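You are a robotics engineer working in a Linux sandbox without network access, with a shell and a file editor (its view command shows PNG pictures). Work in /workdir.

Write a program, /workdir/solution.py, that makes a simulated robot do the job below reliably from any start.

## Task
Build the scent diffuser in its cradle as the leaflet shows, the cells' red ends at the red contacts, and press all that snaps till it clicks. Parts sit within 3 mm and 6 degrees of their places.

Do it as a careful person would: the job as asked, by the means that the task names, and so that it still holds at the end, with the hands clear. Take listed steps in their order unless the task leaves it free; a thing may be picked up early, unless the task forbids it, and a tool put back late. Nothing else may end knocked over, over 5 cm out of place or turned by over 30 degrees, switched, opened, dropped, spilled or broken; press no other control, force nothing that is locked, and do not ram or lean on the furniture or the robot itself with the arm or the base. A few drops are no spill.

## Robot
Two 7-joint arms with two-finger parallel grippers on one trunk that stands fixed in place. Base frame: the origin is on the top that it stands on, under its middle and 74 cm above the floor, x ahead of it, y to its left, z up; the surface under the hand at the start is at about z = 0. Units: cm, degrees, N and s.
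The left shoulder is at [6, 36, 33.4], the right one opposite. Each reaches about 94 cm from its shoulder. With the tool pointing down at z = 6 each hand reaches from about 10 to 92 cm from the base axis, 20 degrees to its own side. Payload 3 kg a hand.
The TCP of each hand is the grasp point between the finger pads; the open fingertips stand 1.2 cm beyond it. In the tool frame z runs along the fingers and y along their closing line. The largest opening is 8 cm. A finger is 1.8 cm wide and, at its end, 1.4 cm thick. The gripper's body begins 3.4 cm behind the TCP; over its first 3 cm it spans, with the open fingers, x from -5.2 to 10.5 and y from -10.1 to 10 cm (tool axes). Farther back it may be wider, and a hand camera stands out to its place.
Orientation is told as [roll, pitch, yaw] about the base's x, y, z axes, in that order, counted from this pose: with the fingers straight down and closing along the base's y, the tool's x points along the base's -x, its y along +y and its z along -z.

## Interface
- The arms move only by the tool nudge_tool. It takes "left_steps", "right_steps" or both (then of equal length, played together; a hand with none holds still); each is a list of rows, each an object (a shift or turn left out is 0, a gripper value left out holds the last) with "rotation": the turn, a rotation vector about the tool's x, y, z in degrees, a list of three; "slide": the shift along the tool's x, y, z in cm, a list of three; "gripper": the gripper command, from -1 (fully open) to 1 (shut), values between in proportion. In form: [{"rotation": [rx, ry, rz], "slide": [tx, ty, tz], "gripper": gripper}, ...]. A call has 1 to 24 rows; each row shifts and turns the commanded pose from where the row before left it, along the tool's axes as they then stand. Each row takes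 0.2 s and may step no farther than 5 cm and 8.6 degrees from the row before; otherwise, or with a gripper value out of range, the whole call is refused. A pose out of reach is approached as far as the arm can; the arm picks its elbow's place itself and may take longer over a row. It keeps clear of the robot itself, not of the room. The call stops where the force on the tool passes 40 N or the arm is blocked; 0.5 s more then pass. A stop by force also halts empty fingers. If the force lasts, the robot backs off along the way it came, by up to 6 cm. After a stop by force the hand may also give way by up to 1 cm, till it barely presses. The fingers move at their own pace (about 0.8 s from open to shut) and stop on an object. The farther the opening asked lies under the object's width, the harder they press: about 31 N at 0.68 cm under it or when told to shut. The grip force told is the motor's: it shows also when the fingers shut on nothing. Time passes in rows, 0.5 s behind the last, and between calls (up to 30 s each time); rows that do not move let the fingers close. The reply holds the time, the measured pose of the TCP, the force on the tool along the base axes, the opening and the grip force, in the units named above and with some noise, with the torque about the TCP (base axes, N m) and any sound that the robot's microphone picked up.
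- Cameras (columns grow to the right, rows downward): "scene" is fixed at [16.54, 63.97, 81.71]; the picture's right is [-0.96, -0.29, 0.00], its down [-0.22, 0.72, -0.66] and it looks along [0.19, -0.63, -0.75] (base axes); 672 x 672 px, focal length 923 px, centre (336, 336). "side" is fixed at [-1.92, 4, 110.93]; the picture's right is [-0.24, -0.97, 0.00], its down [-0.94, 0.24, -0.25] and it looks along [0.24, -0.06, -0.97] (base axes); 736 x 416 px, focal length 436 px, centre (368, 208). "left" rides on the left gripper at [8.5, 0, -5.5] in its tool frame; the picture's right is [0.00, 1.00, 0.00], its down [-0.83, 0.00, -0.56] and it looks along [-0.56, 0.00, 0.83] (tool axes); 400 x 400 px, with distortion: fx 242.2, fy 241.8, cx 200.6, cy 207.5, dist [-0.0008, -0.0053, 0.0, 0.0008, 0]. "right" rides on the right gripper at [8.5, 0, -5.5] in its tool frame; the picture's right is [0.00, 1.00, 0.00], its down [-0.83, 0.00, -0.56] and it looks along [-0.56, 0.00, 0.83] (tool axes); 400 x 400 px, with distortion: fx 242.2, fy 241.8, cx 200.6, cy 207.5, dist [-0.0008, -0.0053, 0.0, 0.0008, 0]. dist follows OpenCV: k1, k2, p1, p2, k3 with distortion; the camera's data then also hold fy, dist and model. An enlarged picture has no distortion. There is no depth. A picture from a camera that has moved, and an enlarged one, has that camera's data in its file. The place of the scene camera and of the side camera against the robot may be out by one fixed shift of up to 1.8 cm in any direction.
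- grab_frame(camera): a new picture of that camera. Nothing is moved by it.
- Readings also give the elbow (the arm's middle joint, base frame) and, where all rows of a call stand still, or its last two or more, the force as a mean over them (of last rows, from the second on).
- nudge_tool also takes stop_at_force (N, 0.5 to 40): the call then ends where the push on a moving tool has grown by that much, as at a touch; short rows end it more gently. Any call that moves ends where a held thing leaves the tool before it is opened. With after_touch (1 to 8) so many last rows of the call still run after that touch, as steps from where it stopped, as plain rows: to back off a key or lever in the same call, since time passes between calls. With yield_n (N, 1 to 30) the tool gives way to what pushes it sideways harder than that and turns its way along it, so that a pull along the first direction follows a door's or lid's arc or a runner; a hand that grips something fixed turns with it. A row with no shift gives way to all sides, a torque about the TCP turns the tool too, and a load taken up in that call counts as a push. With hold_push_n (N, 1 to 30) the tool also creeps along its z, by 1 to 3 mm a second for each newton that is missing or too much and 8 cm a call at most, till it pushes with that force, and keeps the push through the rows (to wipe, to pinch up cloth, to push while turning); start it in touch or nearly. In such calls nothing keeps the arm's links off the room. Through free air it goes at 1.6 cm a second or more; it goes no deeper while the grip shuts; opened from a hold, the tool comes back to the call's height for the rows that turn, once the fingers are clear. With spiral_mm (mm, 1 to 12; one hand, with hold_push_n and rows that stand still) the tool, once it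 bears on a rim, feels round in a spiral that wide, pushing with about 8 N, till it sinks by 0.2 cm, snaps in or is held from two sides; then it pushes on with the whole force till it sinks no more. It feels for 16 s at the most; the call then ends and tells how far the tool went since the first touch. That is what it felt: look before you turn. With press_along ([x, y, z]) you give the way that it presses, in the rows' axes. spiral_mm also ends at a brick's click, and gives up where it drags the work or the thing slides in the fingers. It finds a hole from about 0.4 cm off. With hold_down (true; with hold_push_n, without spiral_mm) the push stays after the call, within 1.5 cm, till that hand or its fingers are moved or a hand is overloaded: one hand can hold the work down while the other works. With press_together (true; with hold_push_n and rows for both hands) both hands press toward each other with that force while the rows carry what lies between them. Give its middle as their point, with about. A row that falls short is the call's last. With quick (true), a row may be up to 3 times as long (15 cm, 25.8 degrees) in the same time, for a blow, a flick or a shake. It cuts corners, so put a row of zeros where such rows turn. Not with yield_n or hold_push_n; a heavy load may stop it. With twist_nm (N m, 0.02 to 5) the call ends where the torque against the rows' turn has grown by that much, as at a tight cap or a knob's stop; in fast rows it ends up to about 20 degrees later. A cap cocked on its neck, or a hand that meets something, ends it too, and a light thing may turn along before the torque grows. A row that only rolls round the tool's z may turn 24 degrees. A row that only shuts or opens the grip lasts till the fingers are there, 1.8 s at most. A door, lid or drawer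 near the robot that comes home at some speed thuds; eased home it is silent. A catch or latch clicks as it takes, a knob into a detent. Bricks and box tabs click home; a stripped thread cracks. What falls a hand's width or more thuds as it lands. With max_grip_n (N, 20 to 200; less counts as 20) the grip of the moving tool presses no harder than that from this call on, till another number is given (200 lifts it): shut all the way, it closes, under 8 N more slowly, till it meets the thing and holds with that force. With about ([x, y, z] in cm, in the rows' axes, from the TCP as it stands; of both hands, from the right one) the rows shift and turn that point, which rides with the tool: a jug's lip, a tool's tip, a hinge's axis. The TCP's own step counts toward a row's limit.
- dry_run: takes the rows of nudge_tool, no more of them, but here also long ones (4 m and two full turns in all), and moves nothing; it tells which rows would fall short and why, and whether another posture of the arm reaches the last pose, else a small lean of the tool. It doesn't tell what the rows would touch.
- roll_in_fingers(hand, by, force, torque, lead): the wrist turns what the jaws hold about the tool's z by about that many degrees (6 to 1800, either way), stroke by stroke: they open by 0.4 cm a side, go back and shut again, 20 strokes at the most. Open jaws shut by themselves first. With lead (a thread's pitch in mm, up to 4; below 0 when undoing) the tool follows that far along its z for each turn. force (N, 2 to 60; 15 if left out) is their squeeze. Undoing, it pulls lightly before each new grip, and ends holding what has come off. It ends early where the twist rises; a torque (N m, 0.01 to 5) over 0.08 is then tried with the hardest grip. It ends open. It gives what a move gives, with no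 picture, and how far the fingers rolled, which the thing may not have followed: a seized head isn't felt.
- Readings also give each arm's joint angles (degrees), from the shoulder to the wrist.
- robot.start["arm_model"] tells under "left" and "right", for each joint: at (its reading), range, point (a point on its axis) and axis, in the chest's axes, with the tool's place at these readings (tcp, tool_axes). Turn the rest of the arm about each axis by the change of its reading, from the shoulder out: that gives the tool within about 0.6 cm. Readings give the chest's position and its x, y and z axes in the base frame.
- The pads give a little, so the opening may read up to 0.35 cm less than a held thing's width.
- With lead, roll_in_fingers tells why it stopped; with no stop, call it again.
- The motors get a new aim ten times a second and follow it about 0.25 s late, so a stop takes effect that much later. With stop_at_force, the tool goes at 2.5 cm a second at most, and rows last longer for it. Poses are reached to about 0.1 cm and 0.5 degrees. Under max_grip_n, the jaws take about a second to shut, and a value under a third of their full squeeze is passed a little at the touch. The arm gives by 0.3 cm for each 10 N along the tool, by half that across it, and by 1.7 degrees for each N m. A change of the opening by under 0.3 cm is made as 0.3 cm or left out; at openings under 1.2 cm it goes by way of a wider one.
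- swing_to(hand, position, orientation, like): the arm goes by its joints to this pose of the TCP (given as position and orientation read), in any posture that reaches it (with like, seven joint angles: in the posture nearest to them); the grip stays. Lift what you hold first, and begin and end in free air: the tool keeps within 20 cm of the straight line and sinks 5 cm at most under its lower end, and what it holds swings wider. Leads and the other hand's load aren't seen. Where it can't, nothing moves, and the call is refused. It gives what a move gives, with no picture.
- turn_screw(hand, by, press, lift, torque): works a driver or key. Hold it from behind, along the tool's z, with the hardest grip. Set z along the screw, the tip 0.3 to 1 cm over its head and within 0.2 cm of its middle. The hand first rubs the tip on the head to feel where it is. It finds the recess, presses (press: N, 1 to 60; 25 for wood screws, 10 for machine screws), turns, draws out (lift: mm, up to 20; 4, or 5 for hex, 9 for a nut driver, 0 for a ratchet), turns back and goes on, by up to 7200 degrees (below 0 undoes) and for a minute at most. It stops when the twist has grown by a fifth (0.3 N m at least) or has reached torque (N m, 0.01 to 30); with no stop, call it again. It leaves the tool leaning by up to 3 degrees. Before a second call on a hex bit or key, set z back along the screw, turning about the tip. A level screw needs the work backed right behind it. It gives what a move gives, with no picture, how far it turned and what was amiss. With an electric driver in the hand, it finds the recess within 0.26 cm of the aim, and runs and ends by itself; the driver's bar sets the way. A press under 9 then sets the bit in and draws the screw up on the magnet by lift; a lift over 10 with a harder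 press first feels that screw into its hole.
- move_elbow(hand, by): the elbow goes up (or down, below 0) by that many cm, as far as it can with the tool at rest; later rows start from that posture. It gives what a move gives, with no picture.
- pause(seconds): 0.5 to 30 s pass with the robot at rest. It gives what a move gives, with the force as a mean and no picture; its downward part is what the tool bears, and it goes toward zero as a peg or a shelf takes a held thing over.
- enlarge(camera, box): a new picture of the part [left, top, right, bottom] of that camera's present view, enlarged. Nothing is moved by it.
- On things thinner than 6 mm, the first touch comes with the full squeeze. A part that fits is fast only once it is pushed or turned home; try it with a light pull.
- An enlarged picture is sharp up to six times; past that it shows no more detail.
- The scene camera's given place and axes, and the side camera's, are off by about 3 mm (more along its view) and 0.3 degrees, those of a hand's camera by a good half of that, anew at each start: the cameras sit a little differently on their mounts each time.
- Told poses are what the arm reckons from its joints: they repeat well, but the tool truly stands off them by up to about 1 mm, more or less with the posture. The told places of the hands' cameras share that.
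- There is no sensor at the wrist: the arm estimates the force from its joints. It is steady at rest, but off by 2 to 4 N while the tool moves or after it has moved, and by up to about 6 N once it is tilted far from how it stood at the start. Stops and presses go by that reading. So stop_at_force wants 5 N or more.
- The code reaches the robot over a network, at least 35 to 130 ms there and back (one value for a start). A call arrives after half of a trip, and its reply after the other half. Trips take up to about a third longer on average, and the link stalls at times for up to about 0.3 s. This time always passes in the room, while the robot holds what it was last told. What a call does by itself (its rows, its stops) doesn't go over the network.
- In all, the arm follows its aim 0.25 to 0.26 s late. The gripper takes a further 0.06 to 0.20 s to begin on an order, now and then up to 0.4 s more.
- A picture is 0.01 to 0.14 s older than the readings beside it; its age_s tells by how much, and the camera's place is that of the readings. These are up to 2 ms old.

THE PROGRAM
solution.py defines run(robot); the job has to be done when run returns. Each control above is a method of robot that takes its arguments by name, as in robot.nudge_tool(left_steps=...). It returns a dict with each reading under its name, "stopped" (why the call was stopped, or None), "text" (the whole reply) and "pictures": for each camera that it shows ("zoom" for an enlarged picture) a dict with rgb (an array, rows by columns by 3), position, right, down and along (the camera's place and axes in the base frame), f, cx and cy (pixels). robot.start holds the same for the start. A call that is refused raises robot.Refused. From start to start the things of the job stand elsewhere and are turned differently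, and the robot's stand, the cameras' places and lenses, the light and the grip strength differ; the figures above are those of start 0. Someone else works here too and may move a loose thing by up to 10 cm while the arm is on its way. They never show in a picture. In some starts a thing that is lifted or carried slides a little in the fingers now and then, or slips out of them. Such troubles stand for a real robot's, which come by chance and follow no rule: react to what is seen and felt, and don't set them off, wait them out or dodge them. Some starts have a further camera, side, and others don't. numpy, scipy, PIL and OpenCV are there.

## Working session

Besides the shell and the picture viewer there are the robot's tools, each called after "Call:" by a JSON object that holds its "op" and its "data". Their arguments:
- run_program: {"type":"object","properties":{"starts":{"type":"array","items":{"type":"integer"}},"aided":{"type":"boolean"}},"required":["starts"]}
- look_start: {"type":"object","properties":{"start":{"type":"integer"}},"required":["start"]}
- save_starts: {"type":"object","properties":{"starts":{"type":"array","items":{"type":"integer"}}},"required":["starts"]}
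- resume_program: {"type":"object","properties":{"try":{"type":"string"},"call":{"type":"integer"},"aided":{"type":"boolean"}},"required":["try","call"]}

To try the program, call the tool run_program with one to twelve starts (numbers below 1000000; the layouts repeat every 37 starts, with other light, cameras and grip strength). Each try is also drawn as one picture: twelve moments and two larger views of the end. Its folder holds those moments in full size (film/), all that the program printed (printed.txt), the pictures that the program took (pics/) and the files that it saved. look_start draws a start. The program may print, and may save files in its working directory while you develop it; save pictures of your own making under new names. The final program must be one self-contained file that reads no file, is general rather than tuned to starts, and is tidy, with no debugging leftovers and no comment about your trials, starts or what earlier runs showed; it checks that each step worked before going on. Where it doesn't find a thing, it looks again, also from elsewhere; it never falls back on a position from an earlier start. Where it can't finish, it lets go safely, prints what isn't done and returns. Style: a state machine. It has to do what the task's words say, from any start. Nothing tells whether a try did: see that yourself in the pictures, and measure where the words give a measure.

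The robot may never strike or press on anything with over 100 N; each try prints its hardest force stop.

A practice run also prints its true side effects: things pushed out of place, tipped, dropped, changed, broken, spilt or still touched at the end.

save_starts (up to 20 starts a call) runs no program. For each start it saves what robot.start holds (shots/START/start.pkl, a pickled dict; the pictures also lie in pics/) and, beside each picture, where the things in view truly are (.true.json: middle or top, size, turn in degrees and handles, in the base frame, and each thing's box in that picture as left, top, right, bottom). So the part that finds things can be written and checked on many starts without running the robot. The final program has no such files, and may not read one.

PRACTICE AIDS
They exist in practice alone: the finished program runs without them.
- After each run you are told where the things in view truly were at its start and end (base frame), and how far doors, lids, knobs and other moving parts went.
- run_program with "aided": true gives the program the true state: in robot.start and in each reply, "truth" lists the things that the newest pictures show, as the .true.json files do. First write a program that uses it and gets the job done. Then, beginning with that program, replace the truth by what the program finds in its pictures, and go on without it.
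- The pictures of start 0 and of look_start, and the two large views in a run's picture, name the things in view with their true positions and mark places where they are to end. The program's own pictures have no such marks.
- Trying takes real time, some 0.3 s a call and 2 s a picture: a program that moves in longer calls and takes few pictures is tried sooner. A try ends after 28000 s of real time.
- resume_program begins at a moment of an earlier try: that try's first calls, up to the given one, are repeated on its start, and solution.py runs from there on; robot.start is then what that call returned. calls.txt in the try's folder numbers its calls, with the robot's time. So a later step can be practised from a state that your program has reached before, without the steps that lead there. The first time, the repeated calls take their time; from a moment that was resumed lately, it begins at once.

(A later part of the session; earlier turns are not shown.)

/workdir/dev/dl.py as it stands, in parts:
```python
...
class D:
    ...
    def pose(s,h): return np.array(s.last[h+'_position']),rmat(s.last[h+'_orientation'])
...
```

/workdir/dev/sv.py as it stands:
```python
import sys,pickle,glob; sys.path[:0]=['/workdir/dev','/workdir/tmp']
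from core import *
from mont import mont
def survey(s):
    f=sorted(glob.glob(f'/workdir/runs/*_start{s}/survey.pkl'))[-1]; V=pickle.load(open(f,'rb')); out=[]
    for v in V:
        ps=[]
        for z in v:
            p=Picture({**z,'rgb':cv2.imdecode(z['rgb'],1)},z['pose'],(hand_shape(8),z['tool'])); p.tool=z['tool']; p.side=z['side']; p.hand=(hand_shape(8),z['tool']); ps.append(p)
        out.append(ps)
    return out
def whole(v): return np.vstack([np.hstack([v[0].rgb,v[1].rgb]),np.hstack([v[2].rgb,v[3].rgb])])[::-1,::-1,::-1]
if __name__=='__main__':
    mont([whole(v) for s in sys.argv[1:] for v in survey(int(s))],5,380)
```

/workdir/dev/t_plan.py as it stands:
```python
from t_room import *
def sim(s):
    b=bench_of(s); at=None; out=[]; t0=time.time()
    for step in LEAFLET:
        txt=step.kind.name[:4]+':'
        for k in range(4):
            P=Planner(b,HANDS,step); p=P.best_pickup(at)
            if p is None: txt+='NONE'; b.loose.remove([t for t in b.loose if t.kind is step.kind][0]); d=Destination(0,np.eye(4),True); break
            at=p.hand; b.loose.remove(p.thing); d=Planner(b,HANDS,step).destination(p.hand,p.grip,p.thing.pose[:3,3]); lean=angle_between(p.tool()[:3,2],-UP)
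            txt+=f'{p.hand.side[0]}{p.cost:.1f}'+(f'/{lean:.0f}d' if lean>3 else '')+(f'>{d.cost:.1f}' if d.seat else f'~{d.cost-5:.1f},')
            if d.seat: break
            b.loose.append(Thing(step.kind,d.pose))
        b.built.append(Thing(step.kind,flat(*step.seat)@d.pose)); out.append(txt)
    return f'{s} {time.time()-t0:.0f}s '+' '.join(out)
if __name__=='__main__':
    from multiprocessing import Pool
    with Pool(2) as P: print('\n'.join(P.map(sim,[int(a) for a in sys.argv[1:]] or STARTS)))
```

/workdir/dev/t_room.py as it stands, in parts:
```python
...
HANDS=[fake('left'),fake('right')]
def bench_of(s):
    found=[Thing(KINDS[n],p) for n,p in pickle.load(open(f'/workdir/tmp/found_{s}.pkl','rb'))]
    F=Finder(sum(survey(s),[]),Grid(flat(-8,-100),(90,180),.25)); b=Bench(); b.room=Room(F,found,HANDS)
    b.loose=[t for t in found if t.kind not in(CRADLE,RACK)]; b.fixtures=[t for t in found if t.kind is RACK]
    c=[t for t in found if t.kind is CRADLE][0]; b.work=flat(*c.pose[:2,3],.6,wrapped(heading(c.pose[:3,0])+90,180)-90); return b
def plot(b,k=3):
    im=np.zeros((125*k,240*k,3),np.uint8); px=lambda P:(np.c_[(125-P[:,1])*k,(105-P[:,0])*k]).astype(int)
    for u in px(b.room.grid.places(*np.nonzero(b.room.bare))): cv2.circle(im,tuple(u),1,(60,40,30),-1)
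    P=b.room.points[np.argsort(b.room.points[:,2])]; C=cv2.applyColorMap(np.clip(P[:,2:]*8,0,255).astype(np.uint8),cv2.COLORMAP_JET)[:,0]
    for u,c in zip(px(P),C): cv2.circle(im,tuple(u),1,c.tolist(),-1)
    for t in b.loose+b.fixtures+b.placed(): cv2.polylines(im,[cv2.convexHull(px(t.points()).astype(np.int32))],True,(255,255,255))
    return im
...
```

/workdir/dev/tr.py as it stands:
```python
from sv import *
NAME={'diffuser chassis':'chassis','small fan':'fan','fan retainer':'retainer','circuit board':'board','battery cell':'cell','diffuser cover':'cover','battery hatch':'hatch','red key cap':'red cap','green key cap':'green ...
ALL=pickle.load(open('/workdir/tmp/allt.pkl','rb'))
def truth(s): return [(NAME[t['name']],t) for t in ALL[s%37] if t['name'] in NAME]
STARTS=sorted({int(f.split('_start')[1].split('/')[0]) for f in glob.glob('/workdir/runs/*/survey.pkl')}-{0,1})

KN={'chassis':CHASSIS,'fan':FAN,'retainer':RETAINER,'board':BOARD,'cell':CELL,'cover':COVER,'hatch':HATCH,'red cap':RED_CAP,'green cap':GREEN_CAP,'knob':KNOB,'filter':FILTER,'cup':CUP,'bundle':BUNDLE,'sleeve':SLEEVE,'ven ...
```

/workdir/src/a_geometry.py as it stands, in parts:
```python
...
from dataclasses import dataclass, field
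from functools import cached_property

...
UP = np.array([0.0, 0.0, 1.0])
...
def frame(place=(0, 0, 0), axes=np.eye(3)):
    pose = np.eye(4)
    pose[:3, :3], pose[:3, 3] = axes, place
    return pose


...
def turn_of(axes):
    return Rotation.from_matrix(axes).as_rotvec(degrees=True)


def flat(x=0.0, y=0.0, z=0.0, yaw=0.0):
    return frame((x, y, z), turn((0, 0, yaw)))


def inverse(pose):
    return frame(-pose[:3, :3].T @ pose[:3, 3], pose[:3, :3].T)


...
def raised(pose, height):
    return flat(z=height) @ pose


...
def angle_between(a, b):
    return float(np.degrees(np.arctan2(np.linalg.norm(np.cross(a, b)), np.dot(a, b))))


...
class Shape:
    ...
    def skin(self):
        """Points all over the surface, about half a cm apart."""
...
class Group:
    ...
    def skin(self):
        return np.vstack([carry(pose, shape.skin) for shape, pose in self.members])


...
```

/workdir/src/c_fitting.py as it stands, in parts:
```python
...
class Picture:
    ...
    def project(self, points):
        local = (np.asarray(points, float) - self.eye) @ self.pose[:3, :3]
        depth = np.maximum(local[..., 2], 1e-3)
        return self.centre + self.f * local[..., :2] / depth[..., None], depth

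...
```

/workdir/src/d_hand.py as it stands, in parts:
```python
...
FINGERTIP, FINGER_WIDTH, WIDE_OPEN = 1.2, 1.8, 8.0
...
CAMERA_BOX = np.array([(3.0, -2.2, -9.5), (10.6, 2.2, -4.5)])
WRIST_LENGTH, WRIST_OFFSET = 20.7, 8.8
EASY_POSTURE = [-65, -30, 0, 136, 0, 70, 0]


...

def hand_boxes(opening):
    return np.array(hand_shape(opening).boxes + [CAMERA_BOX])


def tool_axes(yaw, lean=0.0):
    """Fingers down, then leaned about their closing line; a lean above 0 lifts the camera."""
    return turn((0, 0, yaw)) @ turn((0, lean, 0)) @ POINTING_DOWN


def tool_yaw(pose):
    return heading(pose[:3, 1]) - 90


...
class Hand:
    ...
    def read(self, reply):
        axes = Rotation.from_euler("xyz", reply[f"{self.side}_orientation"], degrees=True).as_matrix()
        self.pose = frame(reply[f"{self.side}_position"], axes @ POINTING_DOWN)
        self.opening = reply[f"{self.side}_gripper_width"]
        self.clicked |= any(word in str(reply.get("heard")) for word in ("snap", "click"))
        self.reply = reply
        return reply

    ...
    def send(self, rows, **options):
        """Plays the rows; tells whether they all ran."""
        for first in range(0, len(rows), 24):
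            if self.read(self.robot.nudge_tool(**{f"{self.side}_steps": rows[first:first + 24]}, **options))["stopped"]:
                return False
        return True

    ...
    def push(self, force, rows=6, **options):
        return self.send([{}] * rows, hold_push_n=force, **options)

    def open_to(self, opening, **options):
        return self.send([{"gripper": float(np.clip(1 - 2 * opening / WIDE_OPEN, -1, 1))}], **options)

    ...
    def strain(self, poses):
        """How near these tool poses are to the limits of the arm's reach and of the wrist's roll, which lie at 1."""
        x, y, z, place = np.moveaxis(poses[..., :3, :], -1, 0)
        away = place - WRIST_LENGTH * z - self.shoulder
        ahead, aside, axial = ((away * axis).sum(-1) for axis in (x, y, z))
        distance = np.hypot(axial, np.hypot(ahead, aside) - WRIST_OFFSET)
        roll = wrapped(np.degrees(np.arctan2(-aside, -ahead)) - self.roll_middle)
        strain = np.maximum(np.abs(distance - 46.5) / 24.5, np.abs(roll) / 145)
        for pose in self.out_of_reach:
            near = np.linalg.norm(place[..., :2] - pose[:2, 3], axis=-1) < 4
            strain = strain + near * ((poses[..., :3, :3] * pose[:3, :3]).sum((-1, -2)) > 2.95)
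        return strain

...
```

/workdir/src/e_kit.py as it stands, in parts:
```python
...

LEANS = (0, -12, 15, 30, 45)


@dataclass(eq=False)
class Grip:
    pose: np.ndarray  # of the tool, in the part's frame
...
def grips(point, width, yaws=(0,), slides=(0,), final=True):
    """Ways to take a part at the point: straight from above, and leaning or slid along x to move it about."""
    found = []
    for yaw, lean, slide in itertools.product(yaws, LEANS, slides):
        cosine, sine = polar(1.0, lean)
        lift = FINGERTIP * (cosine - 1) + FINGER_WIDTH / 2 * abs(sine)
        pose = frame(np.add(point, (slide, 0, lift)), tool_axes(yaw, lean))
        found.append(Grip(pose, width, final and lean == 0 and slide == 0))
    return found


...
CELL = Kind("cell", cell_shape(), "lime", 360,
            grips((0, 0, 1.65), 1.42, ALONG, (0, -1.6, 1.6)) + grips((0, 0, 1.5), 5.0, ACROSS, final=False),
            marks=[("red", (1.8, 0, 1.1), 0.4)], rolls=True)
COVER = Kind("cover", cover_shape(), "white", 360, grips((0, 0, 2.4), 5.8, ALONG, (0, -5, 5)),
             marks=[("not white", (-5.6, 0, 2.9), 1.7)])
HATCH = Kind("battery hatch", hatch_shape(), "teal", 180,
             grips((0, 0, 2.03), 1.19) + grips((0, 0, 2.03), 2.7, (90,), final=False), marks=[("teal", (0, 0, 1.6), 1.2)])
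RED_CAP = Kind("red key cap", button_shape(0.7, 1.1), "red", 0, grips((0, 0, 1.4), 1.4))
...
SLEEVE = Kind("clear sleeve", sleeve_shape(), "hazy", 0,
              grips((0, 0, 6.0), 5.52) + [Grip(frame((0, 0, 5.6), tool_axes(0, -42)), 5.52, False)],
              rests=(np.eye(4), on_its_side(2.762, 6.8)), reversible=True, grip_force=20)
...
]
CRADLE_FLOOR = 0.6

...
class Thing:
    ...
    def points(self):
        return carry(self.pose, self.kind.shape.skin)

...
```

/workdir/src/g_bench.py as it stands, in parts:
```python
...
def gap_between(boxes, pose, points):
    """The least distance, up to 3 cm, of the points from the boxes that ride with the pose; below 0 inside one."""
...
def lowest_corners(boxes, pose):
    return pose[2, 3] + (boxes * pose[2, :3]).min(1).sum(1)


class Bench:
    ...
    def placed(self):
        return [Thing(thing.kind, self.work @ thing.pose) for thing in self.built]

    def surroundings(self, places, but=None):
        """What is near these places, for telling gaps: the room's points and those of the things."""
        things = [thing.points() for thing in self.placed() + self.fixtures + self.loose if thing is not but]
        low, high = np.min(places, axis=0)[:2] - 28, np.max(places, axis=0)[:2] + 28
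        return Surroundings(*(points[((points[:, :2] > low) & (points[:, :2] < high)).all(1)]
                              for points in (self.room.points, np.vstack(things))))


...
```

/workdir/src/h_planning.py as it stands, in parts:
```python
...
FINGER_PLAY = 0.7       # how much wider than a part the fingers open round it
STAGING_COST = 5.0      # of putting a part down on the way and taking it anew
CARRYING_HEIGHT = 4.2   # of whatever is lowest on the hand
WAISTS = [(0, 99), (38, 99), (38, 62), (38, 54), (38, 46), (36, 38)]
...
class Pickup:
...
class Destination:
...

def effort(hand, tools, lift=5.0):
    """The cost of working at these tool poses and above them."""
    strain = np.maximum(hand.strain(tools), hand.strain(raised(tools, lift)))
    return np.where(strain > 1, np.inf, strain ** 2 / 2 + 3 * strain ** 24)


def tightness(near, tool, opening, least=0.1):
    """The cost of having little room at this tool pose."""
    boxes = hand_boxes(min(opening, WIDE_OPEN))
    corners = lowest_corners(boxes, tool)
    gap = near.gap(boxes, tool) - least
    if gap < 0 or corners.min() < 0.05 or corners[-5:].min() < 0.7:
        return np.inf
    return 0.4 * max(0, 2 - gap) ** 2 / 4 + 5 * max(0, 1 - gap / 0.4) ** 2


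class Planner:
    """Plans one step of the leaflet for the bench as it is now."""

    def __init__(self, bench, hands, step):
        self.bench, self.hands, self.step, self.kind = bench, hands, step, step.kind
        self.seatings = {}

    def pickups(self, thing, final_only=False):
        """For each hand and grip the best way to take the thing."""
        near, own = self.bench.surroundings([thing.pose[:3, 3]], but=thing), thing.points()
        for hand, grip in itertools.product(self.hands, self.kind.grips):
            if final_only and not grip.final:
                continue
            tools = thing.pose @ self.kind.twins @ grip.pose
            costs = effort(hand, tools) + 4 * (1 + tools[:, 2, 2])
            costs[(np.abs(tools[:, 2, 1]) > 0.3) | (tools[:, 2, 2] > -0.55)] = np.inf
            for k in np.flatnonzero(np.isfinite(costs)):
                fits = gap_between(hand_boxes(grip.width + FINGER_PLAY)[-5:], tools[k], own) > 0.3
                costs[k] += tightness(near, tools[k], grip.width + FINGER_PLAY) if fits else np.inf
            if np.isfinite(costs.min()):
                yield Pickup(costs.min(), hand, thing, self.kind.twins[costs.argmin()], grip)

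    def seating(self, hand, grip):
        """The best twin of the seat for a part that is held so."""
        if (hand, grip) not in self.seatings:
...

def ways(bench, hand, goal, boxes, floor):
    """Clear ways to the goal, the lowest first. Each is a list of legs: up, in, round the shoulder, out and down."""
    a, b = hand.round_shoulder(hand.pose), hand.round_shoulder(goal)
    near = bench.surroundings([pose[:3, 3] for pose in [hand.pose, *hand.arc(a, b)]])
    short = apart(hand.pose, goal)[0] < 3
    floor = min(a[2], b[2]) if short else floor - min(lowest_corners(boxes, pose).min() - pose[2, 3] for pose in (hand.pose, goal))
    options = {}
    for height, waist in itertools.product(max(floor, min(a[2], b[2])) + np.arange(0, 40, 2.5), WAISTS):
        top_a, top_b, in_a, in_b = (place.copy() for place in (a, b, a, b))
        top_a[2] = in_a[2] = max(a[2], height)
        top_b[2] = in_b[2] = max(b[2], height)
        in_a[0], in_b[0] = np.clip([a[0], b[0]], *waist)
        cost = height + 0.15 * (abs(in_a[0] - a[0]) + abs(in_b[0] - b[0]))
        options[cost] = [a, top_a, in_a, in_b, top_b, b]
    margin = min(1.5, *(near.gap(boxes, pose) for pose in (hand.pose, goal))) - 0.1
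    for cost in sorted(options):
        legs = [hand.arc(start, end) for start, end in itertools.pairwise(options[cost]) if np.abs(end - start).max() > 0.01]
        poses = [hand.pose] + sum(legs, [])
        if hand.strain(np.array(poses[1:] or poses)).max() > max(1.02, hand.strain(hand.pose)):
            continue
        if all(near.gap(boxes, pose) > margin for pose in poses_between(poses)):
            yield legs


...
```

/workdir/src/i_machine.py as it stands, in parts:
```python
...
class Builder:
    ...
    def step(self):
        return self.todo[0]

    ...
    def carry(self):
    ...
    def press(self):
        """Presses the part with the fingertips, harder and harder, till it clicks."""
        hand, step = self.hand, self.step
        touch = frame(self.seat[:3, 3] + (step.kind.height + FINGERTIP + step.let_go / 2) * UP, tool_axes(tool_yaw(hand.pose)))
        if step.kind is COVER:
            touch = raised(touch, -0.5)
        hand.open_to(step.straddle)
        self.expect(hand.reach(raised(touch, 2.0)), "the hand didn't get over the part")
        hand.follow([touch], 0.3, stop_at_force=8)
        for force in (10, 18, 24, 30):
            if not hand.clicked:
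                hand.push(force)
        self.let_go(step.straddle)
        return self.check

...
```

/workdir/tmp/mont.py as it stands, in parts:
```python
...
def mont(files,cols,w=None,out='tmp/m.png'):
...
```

```bash
cd /workdir && cat runs/024_start40/log.txt | cut -c1-900
```

```text
lean 0 z 3 roll -90: 32:ok(0.93) 30:ok(0.95) 28:ok(1.02) 26:ok(1.09) 24:ok(1.16) 22:ok(1.23) 
lean 0 z 3 roll 0: 32:ok(0.87) 30:ok(0.95) 28:ok(1.02) 26:ok(1.09) 24:ok(1.16) 22:ok(1.23) 
lean 0 z 3 roll 90: 32:ok(0.87) 30:ok(0.95) 28:ok(1.02) 26:ok(1.09) 24:ok(1.16) 22:ok(1.23) 
lean 0 z 3 roll 180: 32:ok(0.93) 30:ok(0.95) 28:ok(1.02) 26:ok(1.09) 24:ok(1.16) 22:ok(1.23) 
lean 0 z 8 roll -90: 32:ok(0.93) 30:ok(1.01) 28:ok(1.09) 26:ok(1.17) 24:P(1.25) 22:P(1.33) 
0 8 0 24 right hand would fall short: row 2 (row 2: joint 4 at its end (1 is at the shoulder); short by 1.0 cm and 0.0 degrees; another posture of the arm reaches the last pose)
lean 0 z 8 roll 0: 32:ok(0.93) 30:ok(1.01) 28:ok(1.09) 26:ok(1.17) 24:P(1.25) 22:P(1.33) 
lean 0 z 8 roll 90: 32:ok(0.93) 30:ok(1.01) 28:ok(1.09) 26:ok(1.17) 24:P(1.25) 22:P(1.33) 
lean 0 z 8 roll 180: 32:ok(0.93) 30:ok(1.01) 28:ok(1.09) 26:P(1.17) 24:P(1.25) 22:P(1.33) 
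lean 0 z 14 roll -90: 32:ok(0.95) 30:ok(1.03) 28:ok(1.11) 26:P(1.19) 24:P(1.28) 22:P(1.36) 
0 14 0 26 right hand would fall short: row 2 (row 2: the arm would meet the robot's body; short by 0.4 cm and 0.0 degrees; another posture of the arm reaches the last pose)
0 14 0 24 right hand would fall short: row 2 (row 2: joint 4 at its end (1 is at the shoulder); short by 2.3 cm and 0.0 degrees; another posture of the arm reaches the last pose)
lean 0 z 14 roll 0: 32:ok(0.95) 30:ok(1.03) 28:ok(1.11) 26:P(1.19) 24:P(1.28) 22:P(1.36) 
lean 0 z 14 roll 90: 32:ok(0.95) 30:ok(1.03) 28:ok(1.11) 26:P(1.19) 24:P(1.28) 22:P(1.36) 
lean 0 z 14 roll 180: 32:ok(0.95) 30:ok(1.03) 28:ok(1.11) 26:P(1.19) 24:P(1.28) 22:P(1.36) 
lean 0 z 22 roll -90: 32:ok(0.93) 30:ok(0.95) 28:ok(1.03) 26:ok(1.10) 24:P(1.17) 22:P(1.24) 
0 22 0 24 right hand would fall short: row 2 (row 2: the arm would meet the robot's body; short by 1.6 cm and 0.0 degrees; no clear posture reaches the last pose from here; it does with the tool turned by [-15.0, 3.0, 0.0] degrees about the base axes)
lean 0 z 22 roll 0: 32:ok(0.88) 30:ok(0.95) 28:ok(1.03) 26:ok(1.10) 24:P(1.17) 22:P(1.24) 
lean 0 z 22 roll 90: 32:ok(0.88) 30:ok(0.95) 28:ok(1.03) 26:ok(1.10) 24:P(1.17) 22:P(1.24) 
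lean 0 z 22 roll 180: 32:ok(0.93) 30:ok(0.95) 28:ok(1.03) 26:ok(1.10) 24:P(1.17) 22:P(1.24) 
lean 15 z 3 roll -90: 32:ok(0.93) 30:ok(0.93) 28:ok(0.93) 26:ok(0.93) 24:ok(0.98) 22:ok(1.06) 
lean 15 z 3 roll 0: 32:ok(0.67) 30:ok(0.75) 28:ok(0.83) 26:ok(0.91) 24:ok(0.98) 22:ok(1.06) 
lean 15 z 3 roll 90: 32:ok(0.67) 30:ok(0.75) 28:ok(0.83) 26:ok(0.91) 24:ok(0.98) 22:ok(1.06) 
lean 15 z 3 roll 180: 32:ok(0.93) 30:ok(0.93) 28:ok(0.93) 26:ok(0.93) 24:ok(0.98) 22:ok(1.06) 
lean 15 z 8 roll -90: 32:ok(0.93) 30:ok(0.93) 28:ok(0.93) 26:ok(0.96) 24:ok(1.04) 22:ok(1.12) 
lean 15 z 8 roll 0: 32:ok(0.71) 30:ok(0.79) 28:ok(0.88) 26:ok(0.96) 24:ok(1.04) 22:ok(1.12) 
lean 15 z 8 roll 90: 32:ok(0.71) 30:ok(0.79) 28:ok(0.88) 26:ok(0.96) 24:ok(1.04) 22:ok(1.12) 
lean 15 z 8 roll 180: 32:ok(0.93) 30:ok(0.93) 28:ok(0.93) 26:ok(0.96) 24:ok(1.04) 22:P(1.12) 
lean 15 z 14 roll -90: 32:ok(0.93) 30:ok(0.93) 28:ok(0.93) 26:ok(0.96) 24:ok(1.04) 22:ok(1.12) 
lean 15 z 14 roll 0: 32:ok(0.71) 30:ok(0.80) 28:ok(0.88) 26:ok(0.96) 24:ok(1.04) 22:ok(1.12) 
lean 15 z 14 roll 90: 32:ok(0.71) 30:ok(0.80) 28:ok(0.88) 26:ok(0.96) 24:ok(1.04) 22:ok(1.12) 
lean 15 z 14 roll 180: 32:ok(0.93) 30:ok(0.93) 28:ok(0.93) 26:ok(0.96) 24:ok(1.04) 22:ok(1.12) 
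lean 15 z 22 roll -90: 32:ok(0.93) 30:ok(0.93) 28:ok(0.93) 26:ok(0.93) 24:ok(0.94) 22:ok(1.01) 
lean 15 z 22 roll 0: 32:ok(0.64) 30:ok(0.72) 28:ok(0.79) 26:ok(0.86) 24:ok(0.94) 22:ok(1.01) 
lean 15 z 22 roll 90: 32:ok(0.64) 30:ok(0.72) 28:ok(0.79) 26:ok(0.86) 24:ok(0.94) 22:ok(1.01) 
lean 15 z 22 roll 180: 32:ok(0.93) 30:ok(0.93) 28:ok(0.93) 26:ok(0.93) 24:ok(0.94) 22:ok(1.01) 
```

```bash
cd /workdir && python - <<'E'
p='src/e_kit.py'; s=open(p).read()
s=s.replace("LEANS = (0, -12, 15, 30, 45)","LEANS = (0, -12, 10, 20, 30, 45)")
s=s.replace("final and lean == 0 and slide == 0","final and lean <= 30 and slide == 0")
s=s.replace("straight from above, and leaning or slid along x to move it about","from above or leaning, and slid along x only to move it about")
s=s.replace("ALONG, (0, -1.6, 1.6))","ALONG, np.arange(-4, 5) / 2)")
s=s.replace("grips((0, 0, 2.03), 2.7, (90,), final=False)","grips((0, 0, 2.03), 2.7, (90,))")
s=s.replace('''              grips((0, 0, 6.0), 5.52) + [Grip(frame((0, 0, 5.6), tool_axes(0, -42)), 5.52, False)],''',
'''              grips((0, 0, 6.0), 5.52) + side_grips(5.6, 5.52, (-44, -36)) + side_grips(3.4, 5.52, (-90, -70)),''')
s=s.replace('''@dataclass(eq=False)
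class Kind:''','''def side_grips(height, width, leans):
    """Ways to take a part that lies on its side; with the smaller leans it can be stood up."""
    return [Grip(frame((0, 0, height), tool_axes(0, lean)), width, False) for lean in leans]


@dataclass(eq=False)
class Kind:''')
open(p,'w').write(s)
p='src/d_hand.py'; s=open(p).read()
s=s.replace("np.abs(distance - 46.5) / 24.5","np.abs(distance - 45.75) / 25.25")
s=s.replace('''        return self.send([{}] * rows, hold_push_n=force, **options)''','''        """Pushes straight down, however the tool leans."""
        return self.send([{}] * rows, hold_push_n=force, press_along=(-self.pose[2, :3]).tolist(), **options)''')
s=s.replace("EASY_POSTURE = [-65, -30, 0, 136, 0, 70, 0]\n","")
open(p,'w').write(s)
p='src/h_planning.py'; s=open(p).read()
a=s.index("def effort("); b=s.index("def ways(")
s=s[:a]+'''def effort(hand, tools, lift=5.0):
    """The cost of working at these tool poses and above them."""
    strain = np.maximum(hand.strain(tools), hand.strain(raised(tools, lift)))
    level, down = np.abs(tools[..., 2, 1]) < 0.3, -tools[..., 2, 2]
    return np.where((strain < 1) & level & (down > 0.55), strain ** 2 / 2 + 3 * strain ** 24 + 4 * (1 - down), np.inf)


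def tightness(near, tool, opening, least=0.1):
    """The cost of having little room at this tool pose."""
    boxes = hand_boxes(min(opening, WIDE_OPEN))
    corners = lowest_corners(boxes, tool)
    if corners[FINGERS].min() < 0.05 or corners[PALM].min() < 0.7:
        return np.inf
    gap = near.gap(boxes, tool) - least
    return np.inf if gap < 0 else 0.1 * max(0, 2 - gap) ** 2 + 5 * max(0, 1 - gap / 0.4) ** 2


def cheapest(options, default=None):
    return min((option for option in options if np.isfinite(option.cost)), key=lambda option: option.cost, default=default)


class Planner:
    """Plans one step of the leaflet for the bench as it is now."""

    def __init__(self, bench, hands, step):
        self.bench, self.hands, self.step, self.kind = bench, hands, step, step.kind
        self.upright_twins = self.kind.twins[self.kind.twins[:, 2, 2] > 0]
        self.seatings = {}

    def pickups(self, thing, usable):
        """For each of the usable hands and grips the best way to take the thing."""
        near, own = self.bench.surroundings([thing.pose[:3, 3]], but=thing), thing.points()
        for hand, grip in usable:
            tools, opening = thing.pose @ self.kind.twins @ grip.pose, grip.width + FINGER_PLAY
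            costs, best = effort(hand, tools), np.inf
            for k in np.argsort(costs):
                fits = costs[k] < best and gap_between(hand_boxes(opening)[PALM], tools[k], own) > 0.3
                costs[k] += tightness(near, tools[k], opening) if fits else np.inf
                best = min(best, costs[k])
            if np.isfinite(best):
                yield Pickup(best, hand, thing, self.kind.twins[costs.argmin()], grip)

    def seating(self, hand, grip):
        """The best twin of the seat for a part that is held so."""
        if (hand, grip) not in self.seatings:
            seat = raised(self.bench.work @ flat(*self.step.seat), self.step.let_go)
            tools, near = seat @ self.upright_twins @ grip.pose, self.bench.surroundings([seat[:3, 3]])
            costs, best = effort(hand, tools, self.step.depth + 4) + (0 if grip.final else np.inf), np.inf
            costs += (angle_between(grip.pose[:3, 2], -UP) > 1) * LEANING_COST
            for k in np.argsort(costs):
                costs[k] += tightness(near, tools[k], grip.width + FINGER_PLAY, -0.25) / 2 if costs[k] < best else np.inf
                best = min(best, costs[k])
            self.seatings[hand, grip] = Destination(best, self.upright_twins[costs.argmin()], True)
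        return self.seatings[hand, grip]

    def onward(self, pose):
        """The hands and grips that get a part on from lying like this, each with what it costs after the pickup."""
        everything = list(itertools.product(self.hands, self.kind.grips))
        if pose[2, 2] > 0.9:
            costs = {(hand, grip): self.seating(hand, grip).cost for hand, grip in everything}
            return {way: cost for way, cost in costs.items() if cost < min(costs.values()) + 3}
        return {(hand, grip): STAGING_COST + 2 for hand, grip in everything if -0.9 < grip.pose[2, 2] < -0.55 and not grip.final}

    def free_poses(self, rest):
        """Poses on the table with room round the part, and that room."""
        room = self.bench.room
        free = np.pad(room.bare[1:-1, 1:-1], 1)
        for thing in self.bench.placed() + self.bench.fixtures + self.bench.loose:
            column, row, _ = np.round(carry(inverse(room.grid.pose), thing.points()) / room.grid.cell).astype(int).T
            free[row.clip(0, free.shape[0] - 1), column.clip(0, free.shape[1] - 1)] = False
        space = ndimage.distance_transform_edt(free) * room.grid.cell
        rows, columns = np.nonzero(space[::7, ::7] > 3)
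        places = np.array([flat(*place) for place in room.grid.places(7 * rows, 7 * columns)])
        poses = (places[:, None] @ np.array([flat(yaw=yaw) @ rest for yaw in range(0, 360, 20)])).reshape(-1, 4, 4)
        foot = self.kind.shape.skin[::len(self.kind.shape.skin) // 40 + 1]
        under = (inverse(room.grid.pose) @ poses @ np.c_[foot, np.ones(len(foot))].T)[:, 1::-1] / room.grid.cell
        margin = ndimage.map_coordinates(space, under.transpose(1, 0, 2), order=1).min(1)
        return poses[margin > 2], margin[margin > 2]

    @cached_property
    def spots(self):
        """Free poses on the table, with a first guess of the cost of going on from each."""
        found = []
        for rest in self.kind.rests:
            poses, margin = self.free_poses(rest)
            guess = np.full(len(poses), np.inf)
            twins = self.upright_twins[::1 if self.kind.period else 3] if rest[2, 2] > 0.9 else [np.eye(4)]
            for ((hand, grip), cost), twin in itertools.product(self.onward(rest).items(), twins):
                guess = np.minimum(guess, effort(hand, poses @ (twin @ grip.pose)) + cost)
            found.append((poses, guess + 3 / margin))
        return [np.concatenate(column) for column in zip(*found)]

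    def staging(self, hand, grip, origin):
        """The best place to put the part down so that it can be taken anew."""
        poses, guess = self.spots
        costs = guess + effort(hand, poses @ grip.pose) + 0.015 * np.linalg.norm(poses[:, :3, 3] - origin, axis=1)
        best = Destination()
        for _ in range(40):
            k = costs.argmin()
            if STAGING_COST + costs[k] >= best.cost:
                break
            near = self.bench.surroundings([poses[k, :3, 3]])
            cost = STAGING_COST + costs[k] + tightness(near, poses[k] @ grip.pose, grip.width + 2, least=0.4)
            if cost < best.cost:
                onward = self.onward(poses[k])
                again = [pickup.cost + onward[pickup.hand, pickup.grip] for pickup in self.pickups(Thing(self.kind, poses[k]), onward)]
                cost += max(0, min(again, default=np.inf) - guess[k])
                best = cheapest([best, Destination(cost, poses[k])], best)
            costs[np.abs(poses - poses[k]).max((1, 2)) < 0.7] = np.inf
        return best

    def destination(self, hand, grip, origin, ceiling=np.inf):
        seating = self.seating(hand, grip)
        if min(seating.cost, ceiling) < STAGING_COST + 1:
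            return seating
        return cheapest([seating, self.staging(hand, grip, origin)], seating)

    def best_pickup(self, at_work):
        everything = list(itertools.product(self.hands, self.kind.grips))
        options = [pickup for thing in self.bench.loose if thing.kind is self.kind for pickup in self.pickups(thing, everything)]
        best, least = None, np.inf
        for pickup in sorted(options, key=lambda pickup: pickup.cost + min(self.seating(pickup.hand, pickup.grip).cost, 6)):
            cost = pickup.cost + 0.3 * (pickup.hand is not at_work)
            cost += self.destination(pickup.hand, pickup.grip, pickup.thing.pose[:3, 3], least - cost).cost
            if cost < least:
                best, least = pickup, cost
        return best


'''+s[b:]
s=s.replace("CARRYING_HEIGHT =","LEANING_COST = 1.5      # of seating a part with the tool not upright\nCARRYING_HEIGHT =")
open(p,'w').write(s)
p='src/d_hand.py'; s=open(p).read()
s=s.replace("WRIST_LENGTH,","FINGERS, PALM = slice(0, 6), slice(6, 11)  # among the hand's boxes\nWRIST_LENGTH,",1)
s=s.replace("def hand_boxes(","@cache\ndef hand_boxes(")
open(p,'w').write(s)
p='src/a_geometry.py'; s=open(p).read()
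s=s.replace("import cached_property","import cache, cached_property")
open(p,'w').write(s)
p='src/i_machine.py'; s=open(p).read()
a=s.index("        touch = frame(self.seat"); b=s.index("        hand.open_to(step.straddle)")
s=s[:a]+'''        top = step.kind.height if step.kind is not COVER else COVER_TOP
        tip = np.array([0.78 * np.clip(-10 * hand.pose[2, 0], -1, 1), 0, FINGERTIP])
        touch = frame(self.seat[:3, 3] + (top + step.let_go / 2) * UP, hand.pose[:3, :3]) @ frame(-tip)
'''+s[b:]
open(p,'w').write(s)
p='src/e_kit.py'; s=open(p).read()
s=s.replace("CRADLE_FLOOR = 0.6","CRADLE_FLOOR, COVER_TOP = 0.6, 2.9")
open(p,'w').write(s)
E
sed -i "s/>{d.cost:.1f}' if d.seat/>{d.cost:.1f}' if d.seat/; s/b.loose.append(Thing(step.kind,d.pose))/b.loose.append(Thing(step.kind,d.pose))/" dev/t_plan.py
export OMP_NUM_THREADS=1 OPENBLAS_NUM_THREADS=1; python dev/t_plan.py
```

```text
40 11s chas:l0.0~4.5,r0.9/30d>2.7 fan:r0.4/20d>2.2 fan :r0.2>1.2 fan :r0.3/20d>2.2 circ:r0.4/20d>2.2 cell:r1.9/30d>5.1 cell:r0.3~3.0,l0.1/12d>2.2 cove:r0.7/30d>2.7 batt:l3.8/30d>3.3 red :r1.0/30d>2.4 gree:NONE spee:r0.9/30d>2.4 filt:r0.2/10d>2.3 turr:r0.2/12d>2.2 tube:r0.1/10d>2.1 clea:r1.3/46d~3.6,r0.1/12d>2.1 vent:r0.1/10d>2.2
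45 9s chas:r0.0>0.1 fan:l0.0>0.3 fan :l0.3>0.3 fan :r0.7>0.1 circ:NONE cell:r0.3>0.2 cell:r0.4>0.2 cove:l0.2>0.6 batt:l0.3/12d>2.2 red :r0.1>0.1 gree:r0.4/10d>1.7 spee:r0.3>0.2 filt:r0.1>0.1 turr:r0.0>0.1 tube:r0.2>0.0 clea:l1.4/46d~1.6,l0.0>0.3 vent:r0.0>0.1
47 8s chas:l0.4>0.2 fan:l0.3/10d>1.9 fan :l0.0>0.4 fan :r0.2/12d~1.5,l0.1>0.3 circ:l0.0>0.4 cell:l0.0>0.2 cell:l0.2>0.2 cove:r0.7/30d>2.8 batt:l0.2>0.1 red :l1.3/10d>1.8 gree:l0.3>0.2 spee:r0.3/20d>2.3 filt:r0.4/20d>2.7 turr:r0.6/30d>2.5 tube:r0.3/20d>2.5 clea:r0.1~8.9,r1.2/46d~1.8,l0.0>0.3 vent:l0.5>0.3
49 11s chas:r0.2>0.1 fan:l0.8>0.3 fan :l0.2>0.3 fan :r0.2>0.1 circ:l0.1>0.6 cell:r0.3>0.2 cell:r0.4/10d~1.5,r0.1>0.2 cove:l0.2>0.6 batt:l0.6/20d>2.2 red :r0.1>0.1 gree:r0.2>0.1 spee:r0.1>0.2 filt:r0.1>0.1 turr:r0.0>0.1 tube:l0.1>0.3 clea:r1.4/46d~1.6,r0.1>0.0 vent:r0.0>0.1
52 11s chas:r0.0>0.3 fan:r0.1>0.4 fan :l0.1>0.1 fan :r0.3>0.5 circ:l0.1>0.3 cell:l0.1>0.2 cell:l0.2~1.2,l0.0>0.3 cove:l0.2>0.1 batt:l0.0>0.2 red :l0.0>0.1 gree:l0.1>0.1 spee:l0.2>0.2 filt:r0.1>0.5 turr:l0.6/12d>1.7 tube:l0.6>0.0 clea:l0.2~9.0,l1.5/46d~1.6,l0.0>0.0 vent:l0.2>0.1
57 5s chas:l0.1>0.6 fan:l0.3/12d>2.6 fan :r0.3/20d>2.2 fan :l0.1/10d>2.1 circ:l0.2>0.6 cell:l1.5/10d>2.2 cell:NONE cove:r0.3/10d~1.7,l0.0>0.5 batt:l0.1>0.3 red :l0.2>0.6 gree:l0.0>0.4 spee:l0.1>0.6 filt:r0.3/20d>2.6 turr:r0.6/30d>2.4 tube:r0.3/20d>2.5 clea:r1.3/46d~4.1,r0.3/20d>2.4 vent:r0.3/20d>2.4
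58 9s chas:r1.2/30d>2.3 fan:r0.2>0.1 fan :r0.0>0.1 fan :r0.2>0.1 circ:l1.0/30d>2.3 cell:l0.3>2.1 cell:NONE cove:l0.3/10d>1.9 batt:l0.2/12d>2.2 red :r0.1>0.1 gree:r0.2>0.1 spee:l0.6/12d>1.9 filt:r1.1/12d>1.7 turr:r0.5>0.1 tube:r0.2>0.0 clea:r0.3~8.9,r1.6/46d~1.7,r0.0>0.0 vent:r0.1>0.1
60 10s chas:r0.1~1.1,r0.4>0.2 fan:r0.1>0.2 fan :r0.0>0.2 fan :r0.0>0.2 circ:r0.2>0.3 cell:r0.2>0.1 cell:NONE cove:l0.2>0.2 batt:l0.0>0.4 red :l1.5>0.3 gree:l0.3>0.3 spee:l0.2>0.3 filt:l0.2>0.2 turr:l0.0>0.2 tube:l0.2>0.1 clea:r1.8/54d~1.6,r0.0>0.1 vent:r0.0>0.2
65 9s chas:l1.7>0.6 fan:l0.3>0.3 fan :l0.2>0.3 fan :NONE circ:l0.3>0.5 cell:r0.2>0.1 cell:r2.5>0.2 cove:l0.2>0.5 batt:r0.2>0.1 red :r0.2>0.1 gree:r0.1>0.1 spee:r0.1>0.2 filt:l0.1>0.4 turr:l0.1>0.3 tube:l0.1>0.2 clea:r1.4/46d~1.6,r0.0>0.1 vent:r0.2>0.2
66 7s chas:r0.5/12d>1.7 fan:r0.0>0.1 fan :r0.0>0.1 fan :r0.8/20d>1.8 circ:r0.1>0.2 cell:l1.7/30d>2.4 cell:r2.4/30d>2.4 cove:l0.4>0.6 batt:l1.0/30d>2.4 red :r0.2>0.1 gree:r0.1>0.1 spee:l0.2>0.5 filt:r0.0>0.1 turr:r0.3>0.1 tube:r0.2>0.0 clea:r1.3/46d~1.4,r0.0>0.0 vent:r0.1>0.1
```

```bash
cd /workdir && cat > dev/t_none.py <<'E'
from t_room import *
def upto(s,i):
    b=bench_of(s)
    for step in LEAFLET[:i]:
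        c=[t for t in b.loose if t.kind is step.kind]; P=Planner(b,HANDS,step); p=P.best_pickup(None); b.loose.remove(p.thing if p else c[0]); b.built.append(Thing(step.kind,flat(*step.seat)))
    return b
def why(s,i):
    b=upto(s,i); step=LEAFLET[i]; P=Planner(b,HANDS,step); t=[t for t in b.loose if t.kind is step.kind][0]
    print(s,step.kind.name,t.pose[:3,3],turn_of(t.pose[:3,:3]),'seatings',sorted((round(P.seating(h,g).cost,1),h.side[0],round(angle_between(g.pose[:3,2],-UP))) for h in HANDS for g in step.kind.grips if g.final)[:4])
    near=b.surroundings([t.pose[:3,3]],but=t); R=[]
    for g in step.kind.grips:
        for tw in step.kind.twins:
            T=t.pose@tw@g.pose; B=hand_boxes(g.width+.7); st=min(max(h.strain(T),h.strain(raised(T,5))) for h in HANDS)
            if st<1.05: R.append((round(near.gap(B,T),2),round(gap_between(B,T,near.room),2),round(lowest_corners(B,T)[:6].min(),2),round(float(st),2),round(tool_yaw(T)),round(angle_between(T[:3,2],-UP)),g.pose[0,3].round(1),g.width))
    for r in sorted(R)[::-1][:4]: print('   ',*r)
    im=plot(b,9); c=np.array([(125-t.pose[1,3])*9,(105-t.pose[0,3])*9]); return cv2.getRectSubPix(im,(400,400),tuple(map(float,c)))
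if __name__=='__main__':
    mont([why(*a) for a in eval(sys.argv[1])],3)
E
python dev/t_none.py "[(40,10),(45,4),(57,6),(58,6),(60,6),(65,3)]"
```

```text
40 green key cap [ 28.838 -30.443  -0.15 ] [-0.001  0.     0.   ] seatings [(np.float64(2.5), 'r', 30), (np.float64(2.8), 'r', 20), (np.float64(3.0), 'l', 20), (np.float64(3.1), 'l', 30)]
    2.5 3.0 0.05 1.0 -270 30 0.0 1.4
    2.5 3.0 0.05 0.97 -255 20 0.0 1.4
    2.5 3.0 0.05 0.85 -270 45 0.0 1.4
    2.5 3.0 0.05 0.66 -75 0 0.0 1.4
45 circuit board [18.374 45.041  0.001] [   0.002   -0.006 -131.76 ] seatings [(np.float64(0.2), 'r', 0), (np.float64(0.4), 'r', 0), (np.float64(0.6), 'l', 0), (np.float64(0.6), 'l', 0)]
    2.5 3.0 0.35 1.03 -222 12 0.0 1.36
    2.5 3.0 0.35 1.0 -42 45 0.0 1.36
57 cell [ 49.07  -22.092  -0.031] [  0.002   0.002 -97.275] seatings [(np.float64(0.4), 'l', 0), (np.float64(1.8), 'l', 12), (np.float64(2.0), 'l', 10), (np.float64(2.6), 'l', 20)]
    0.08 0.58 0.42 0.32 83 10 2.0 1.42
    0.03 3.0 0.27 0.47 -7 10 0.0 5.0
    0.03 0.6 0.42 0.81 -97 10 -1.0 1.42
    0.02 3.0 0.27 0.46 -7 20 0.0 5.0
58 cell [51.983 28.913  0.023] [ -0.     -0.    -90.629] seatings [(np.float64(0.2), 'r', 0), (np.float64(1.7), 'r', 12), (np.float64(1.8), 'r', 10), (np.float64(2.0), 'r', 20)]
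    -0.12 0.44 0.32 0.36 -1 10 0.0 5.0
    -0.14 3.0 0.32 0.44 -1 12 0.0 5.0
    -0.14 1.59 0.32 0.37 -1 0 0.0 5.0
    -0.29 1.86 0.32 0.84 -181 30 0.0 5.0
60 cell [48.948 19.331  0.095] [   0.017    0.002 -167.997] seatings [(np.float64(0.2), 'r', 0), (np.float64(0.5), 'l', 0), (np.float64(1.7), 'r', 10), (np.float64(1.8), 'r', 12)]
    -0.01 3.0 0.54 0.47 -168 45 0.0 1.42
    -0.1 3.0 0.54 0.6 -168 20 0.0 1.42
    -0.1 3.0 0.54 0.56 -168 30 0.0 1.42
    -0.11 2.94 0.55 0.51 12 20 -0.5 1.42
65 fan retainer [60.035 35.099  0.015] [-0.    -0.002 -0.   ] seatings [(np.float64(0.2), 'r', 0), (np.float64(0.4), 'l', 0), (np.float64(1.7), 'r', 10), (np.float64(1.8), 'r', 12)]
    -1.42 -0.92 0.21 1.02 -225 45 0.0 1.2
    -2.4 -1.9 0.21 0.94 90 0 0.0 1.2
    -2.4 -1.9 0.21 0.3 -90 0 0.0 1.2
    -2.41 -1.91 0.21 0.35 -90 12 0.0 1.2
```

View /workdir/tmp/m.png

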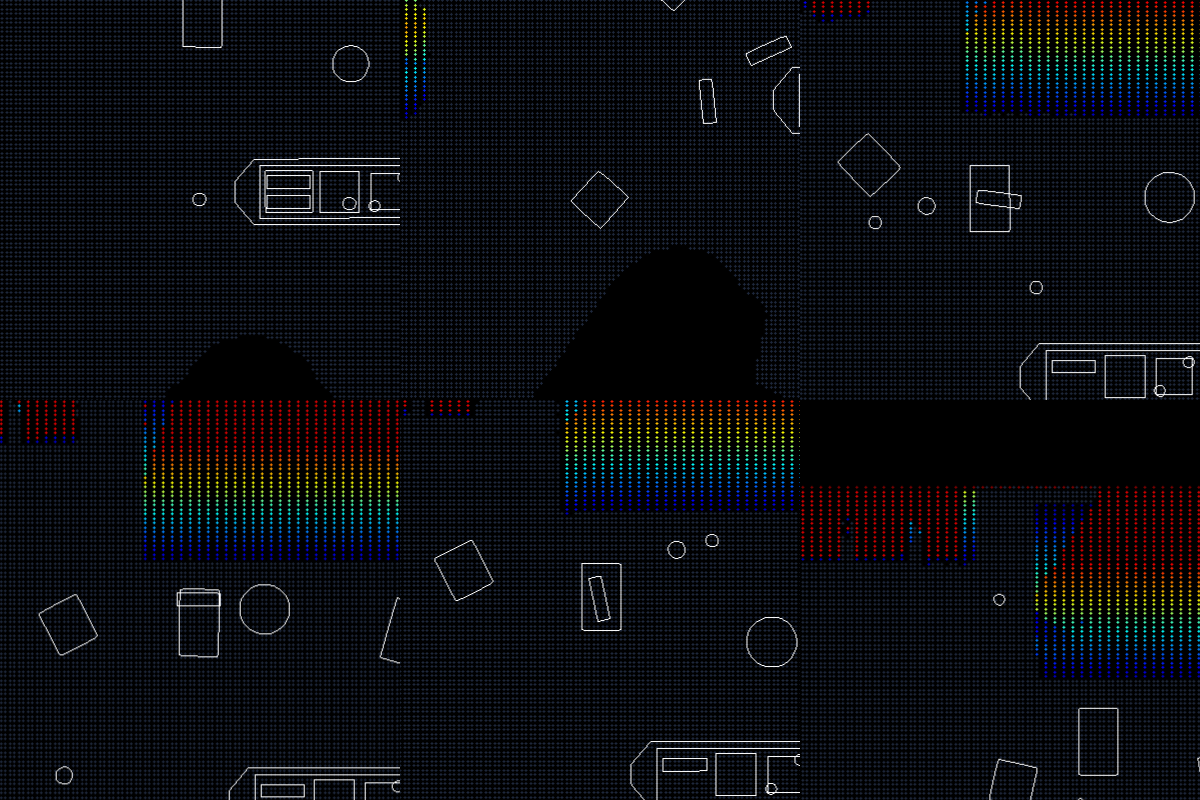

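```bash
cd /workdir && python - <<'E'
import sys; sys.path[:0]=['/workdir/dev']
from tr import *
V=survey(65); P=np.array([60,35,5.]); ims=[]
for v in V:
    p=v[0]; W=np.vstack([np.hstack([v[0].rgb,v[1].rgb]),np.hstack([v[2].rgb,v[3].rgb])]); u=p.project(P)[0]
    if (u>40).all() and (u<760).all(): ims.append(cv2.resize(cv2.getRectSubPix(W,(360,360),tuple(map(float,u))),None,fx=1.6,fy=1.6,interpolation=cv2.INTER_CUBIC)[::-1,::-1,::-1]); print(p.eye)
ims=ims[:4]+[cv2.resize(cv2.imread(f),(576,576)) for f in glob.glob('/workdir/shots/28/pics/*scene.png')]
mont(ims,3)
E
```

```text
[36.392 27.917 55.683]
[35.607 46.781 55.654]
[ 26.236 -12.169  55.592]
```

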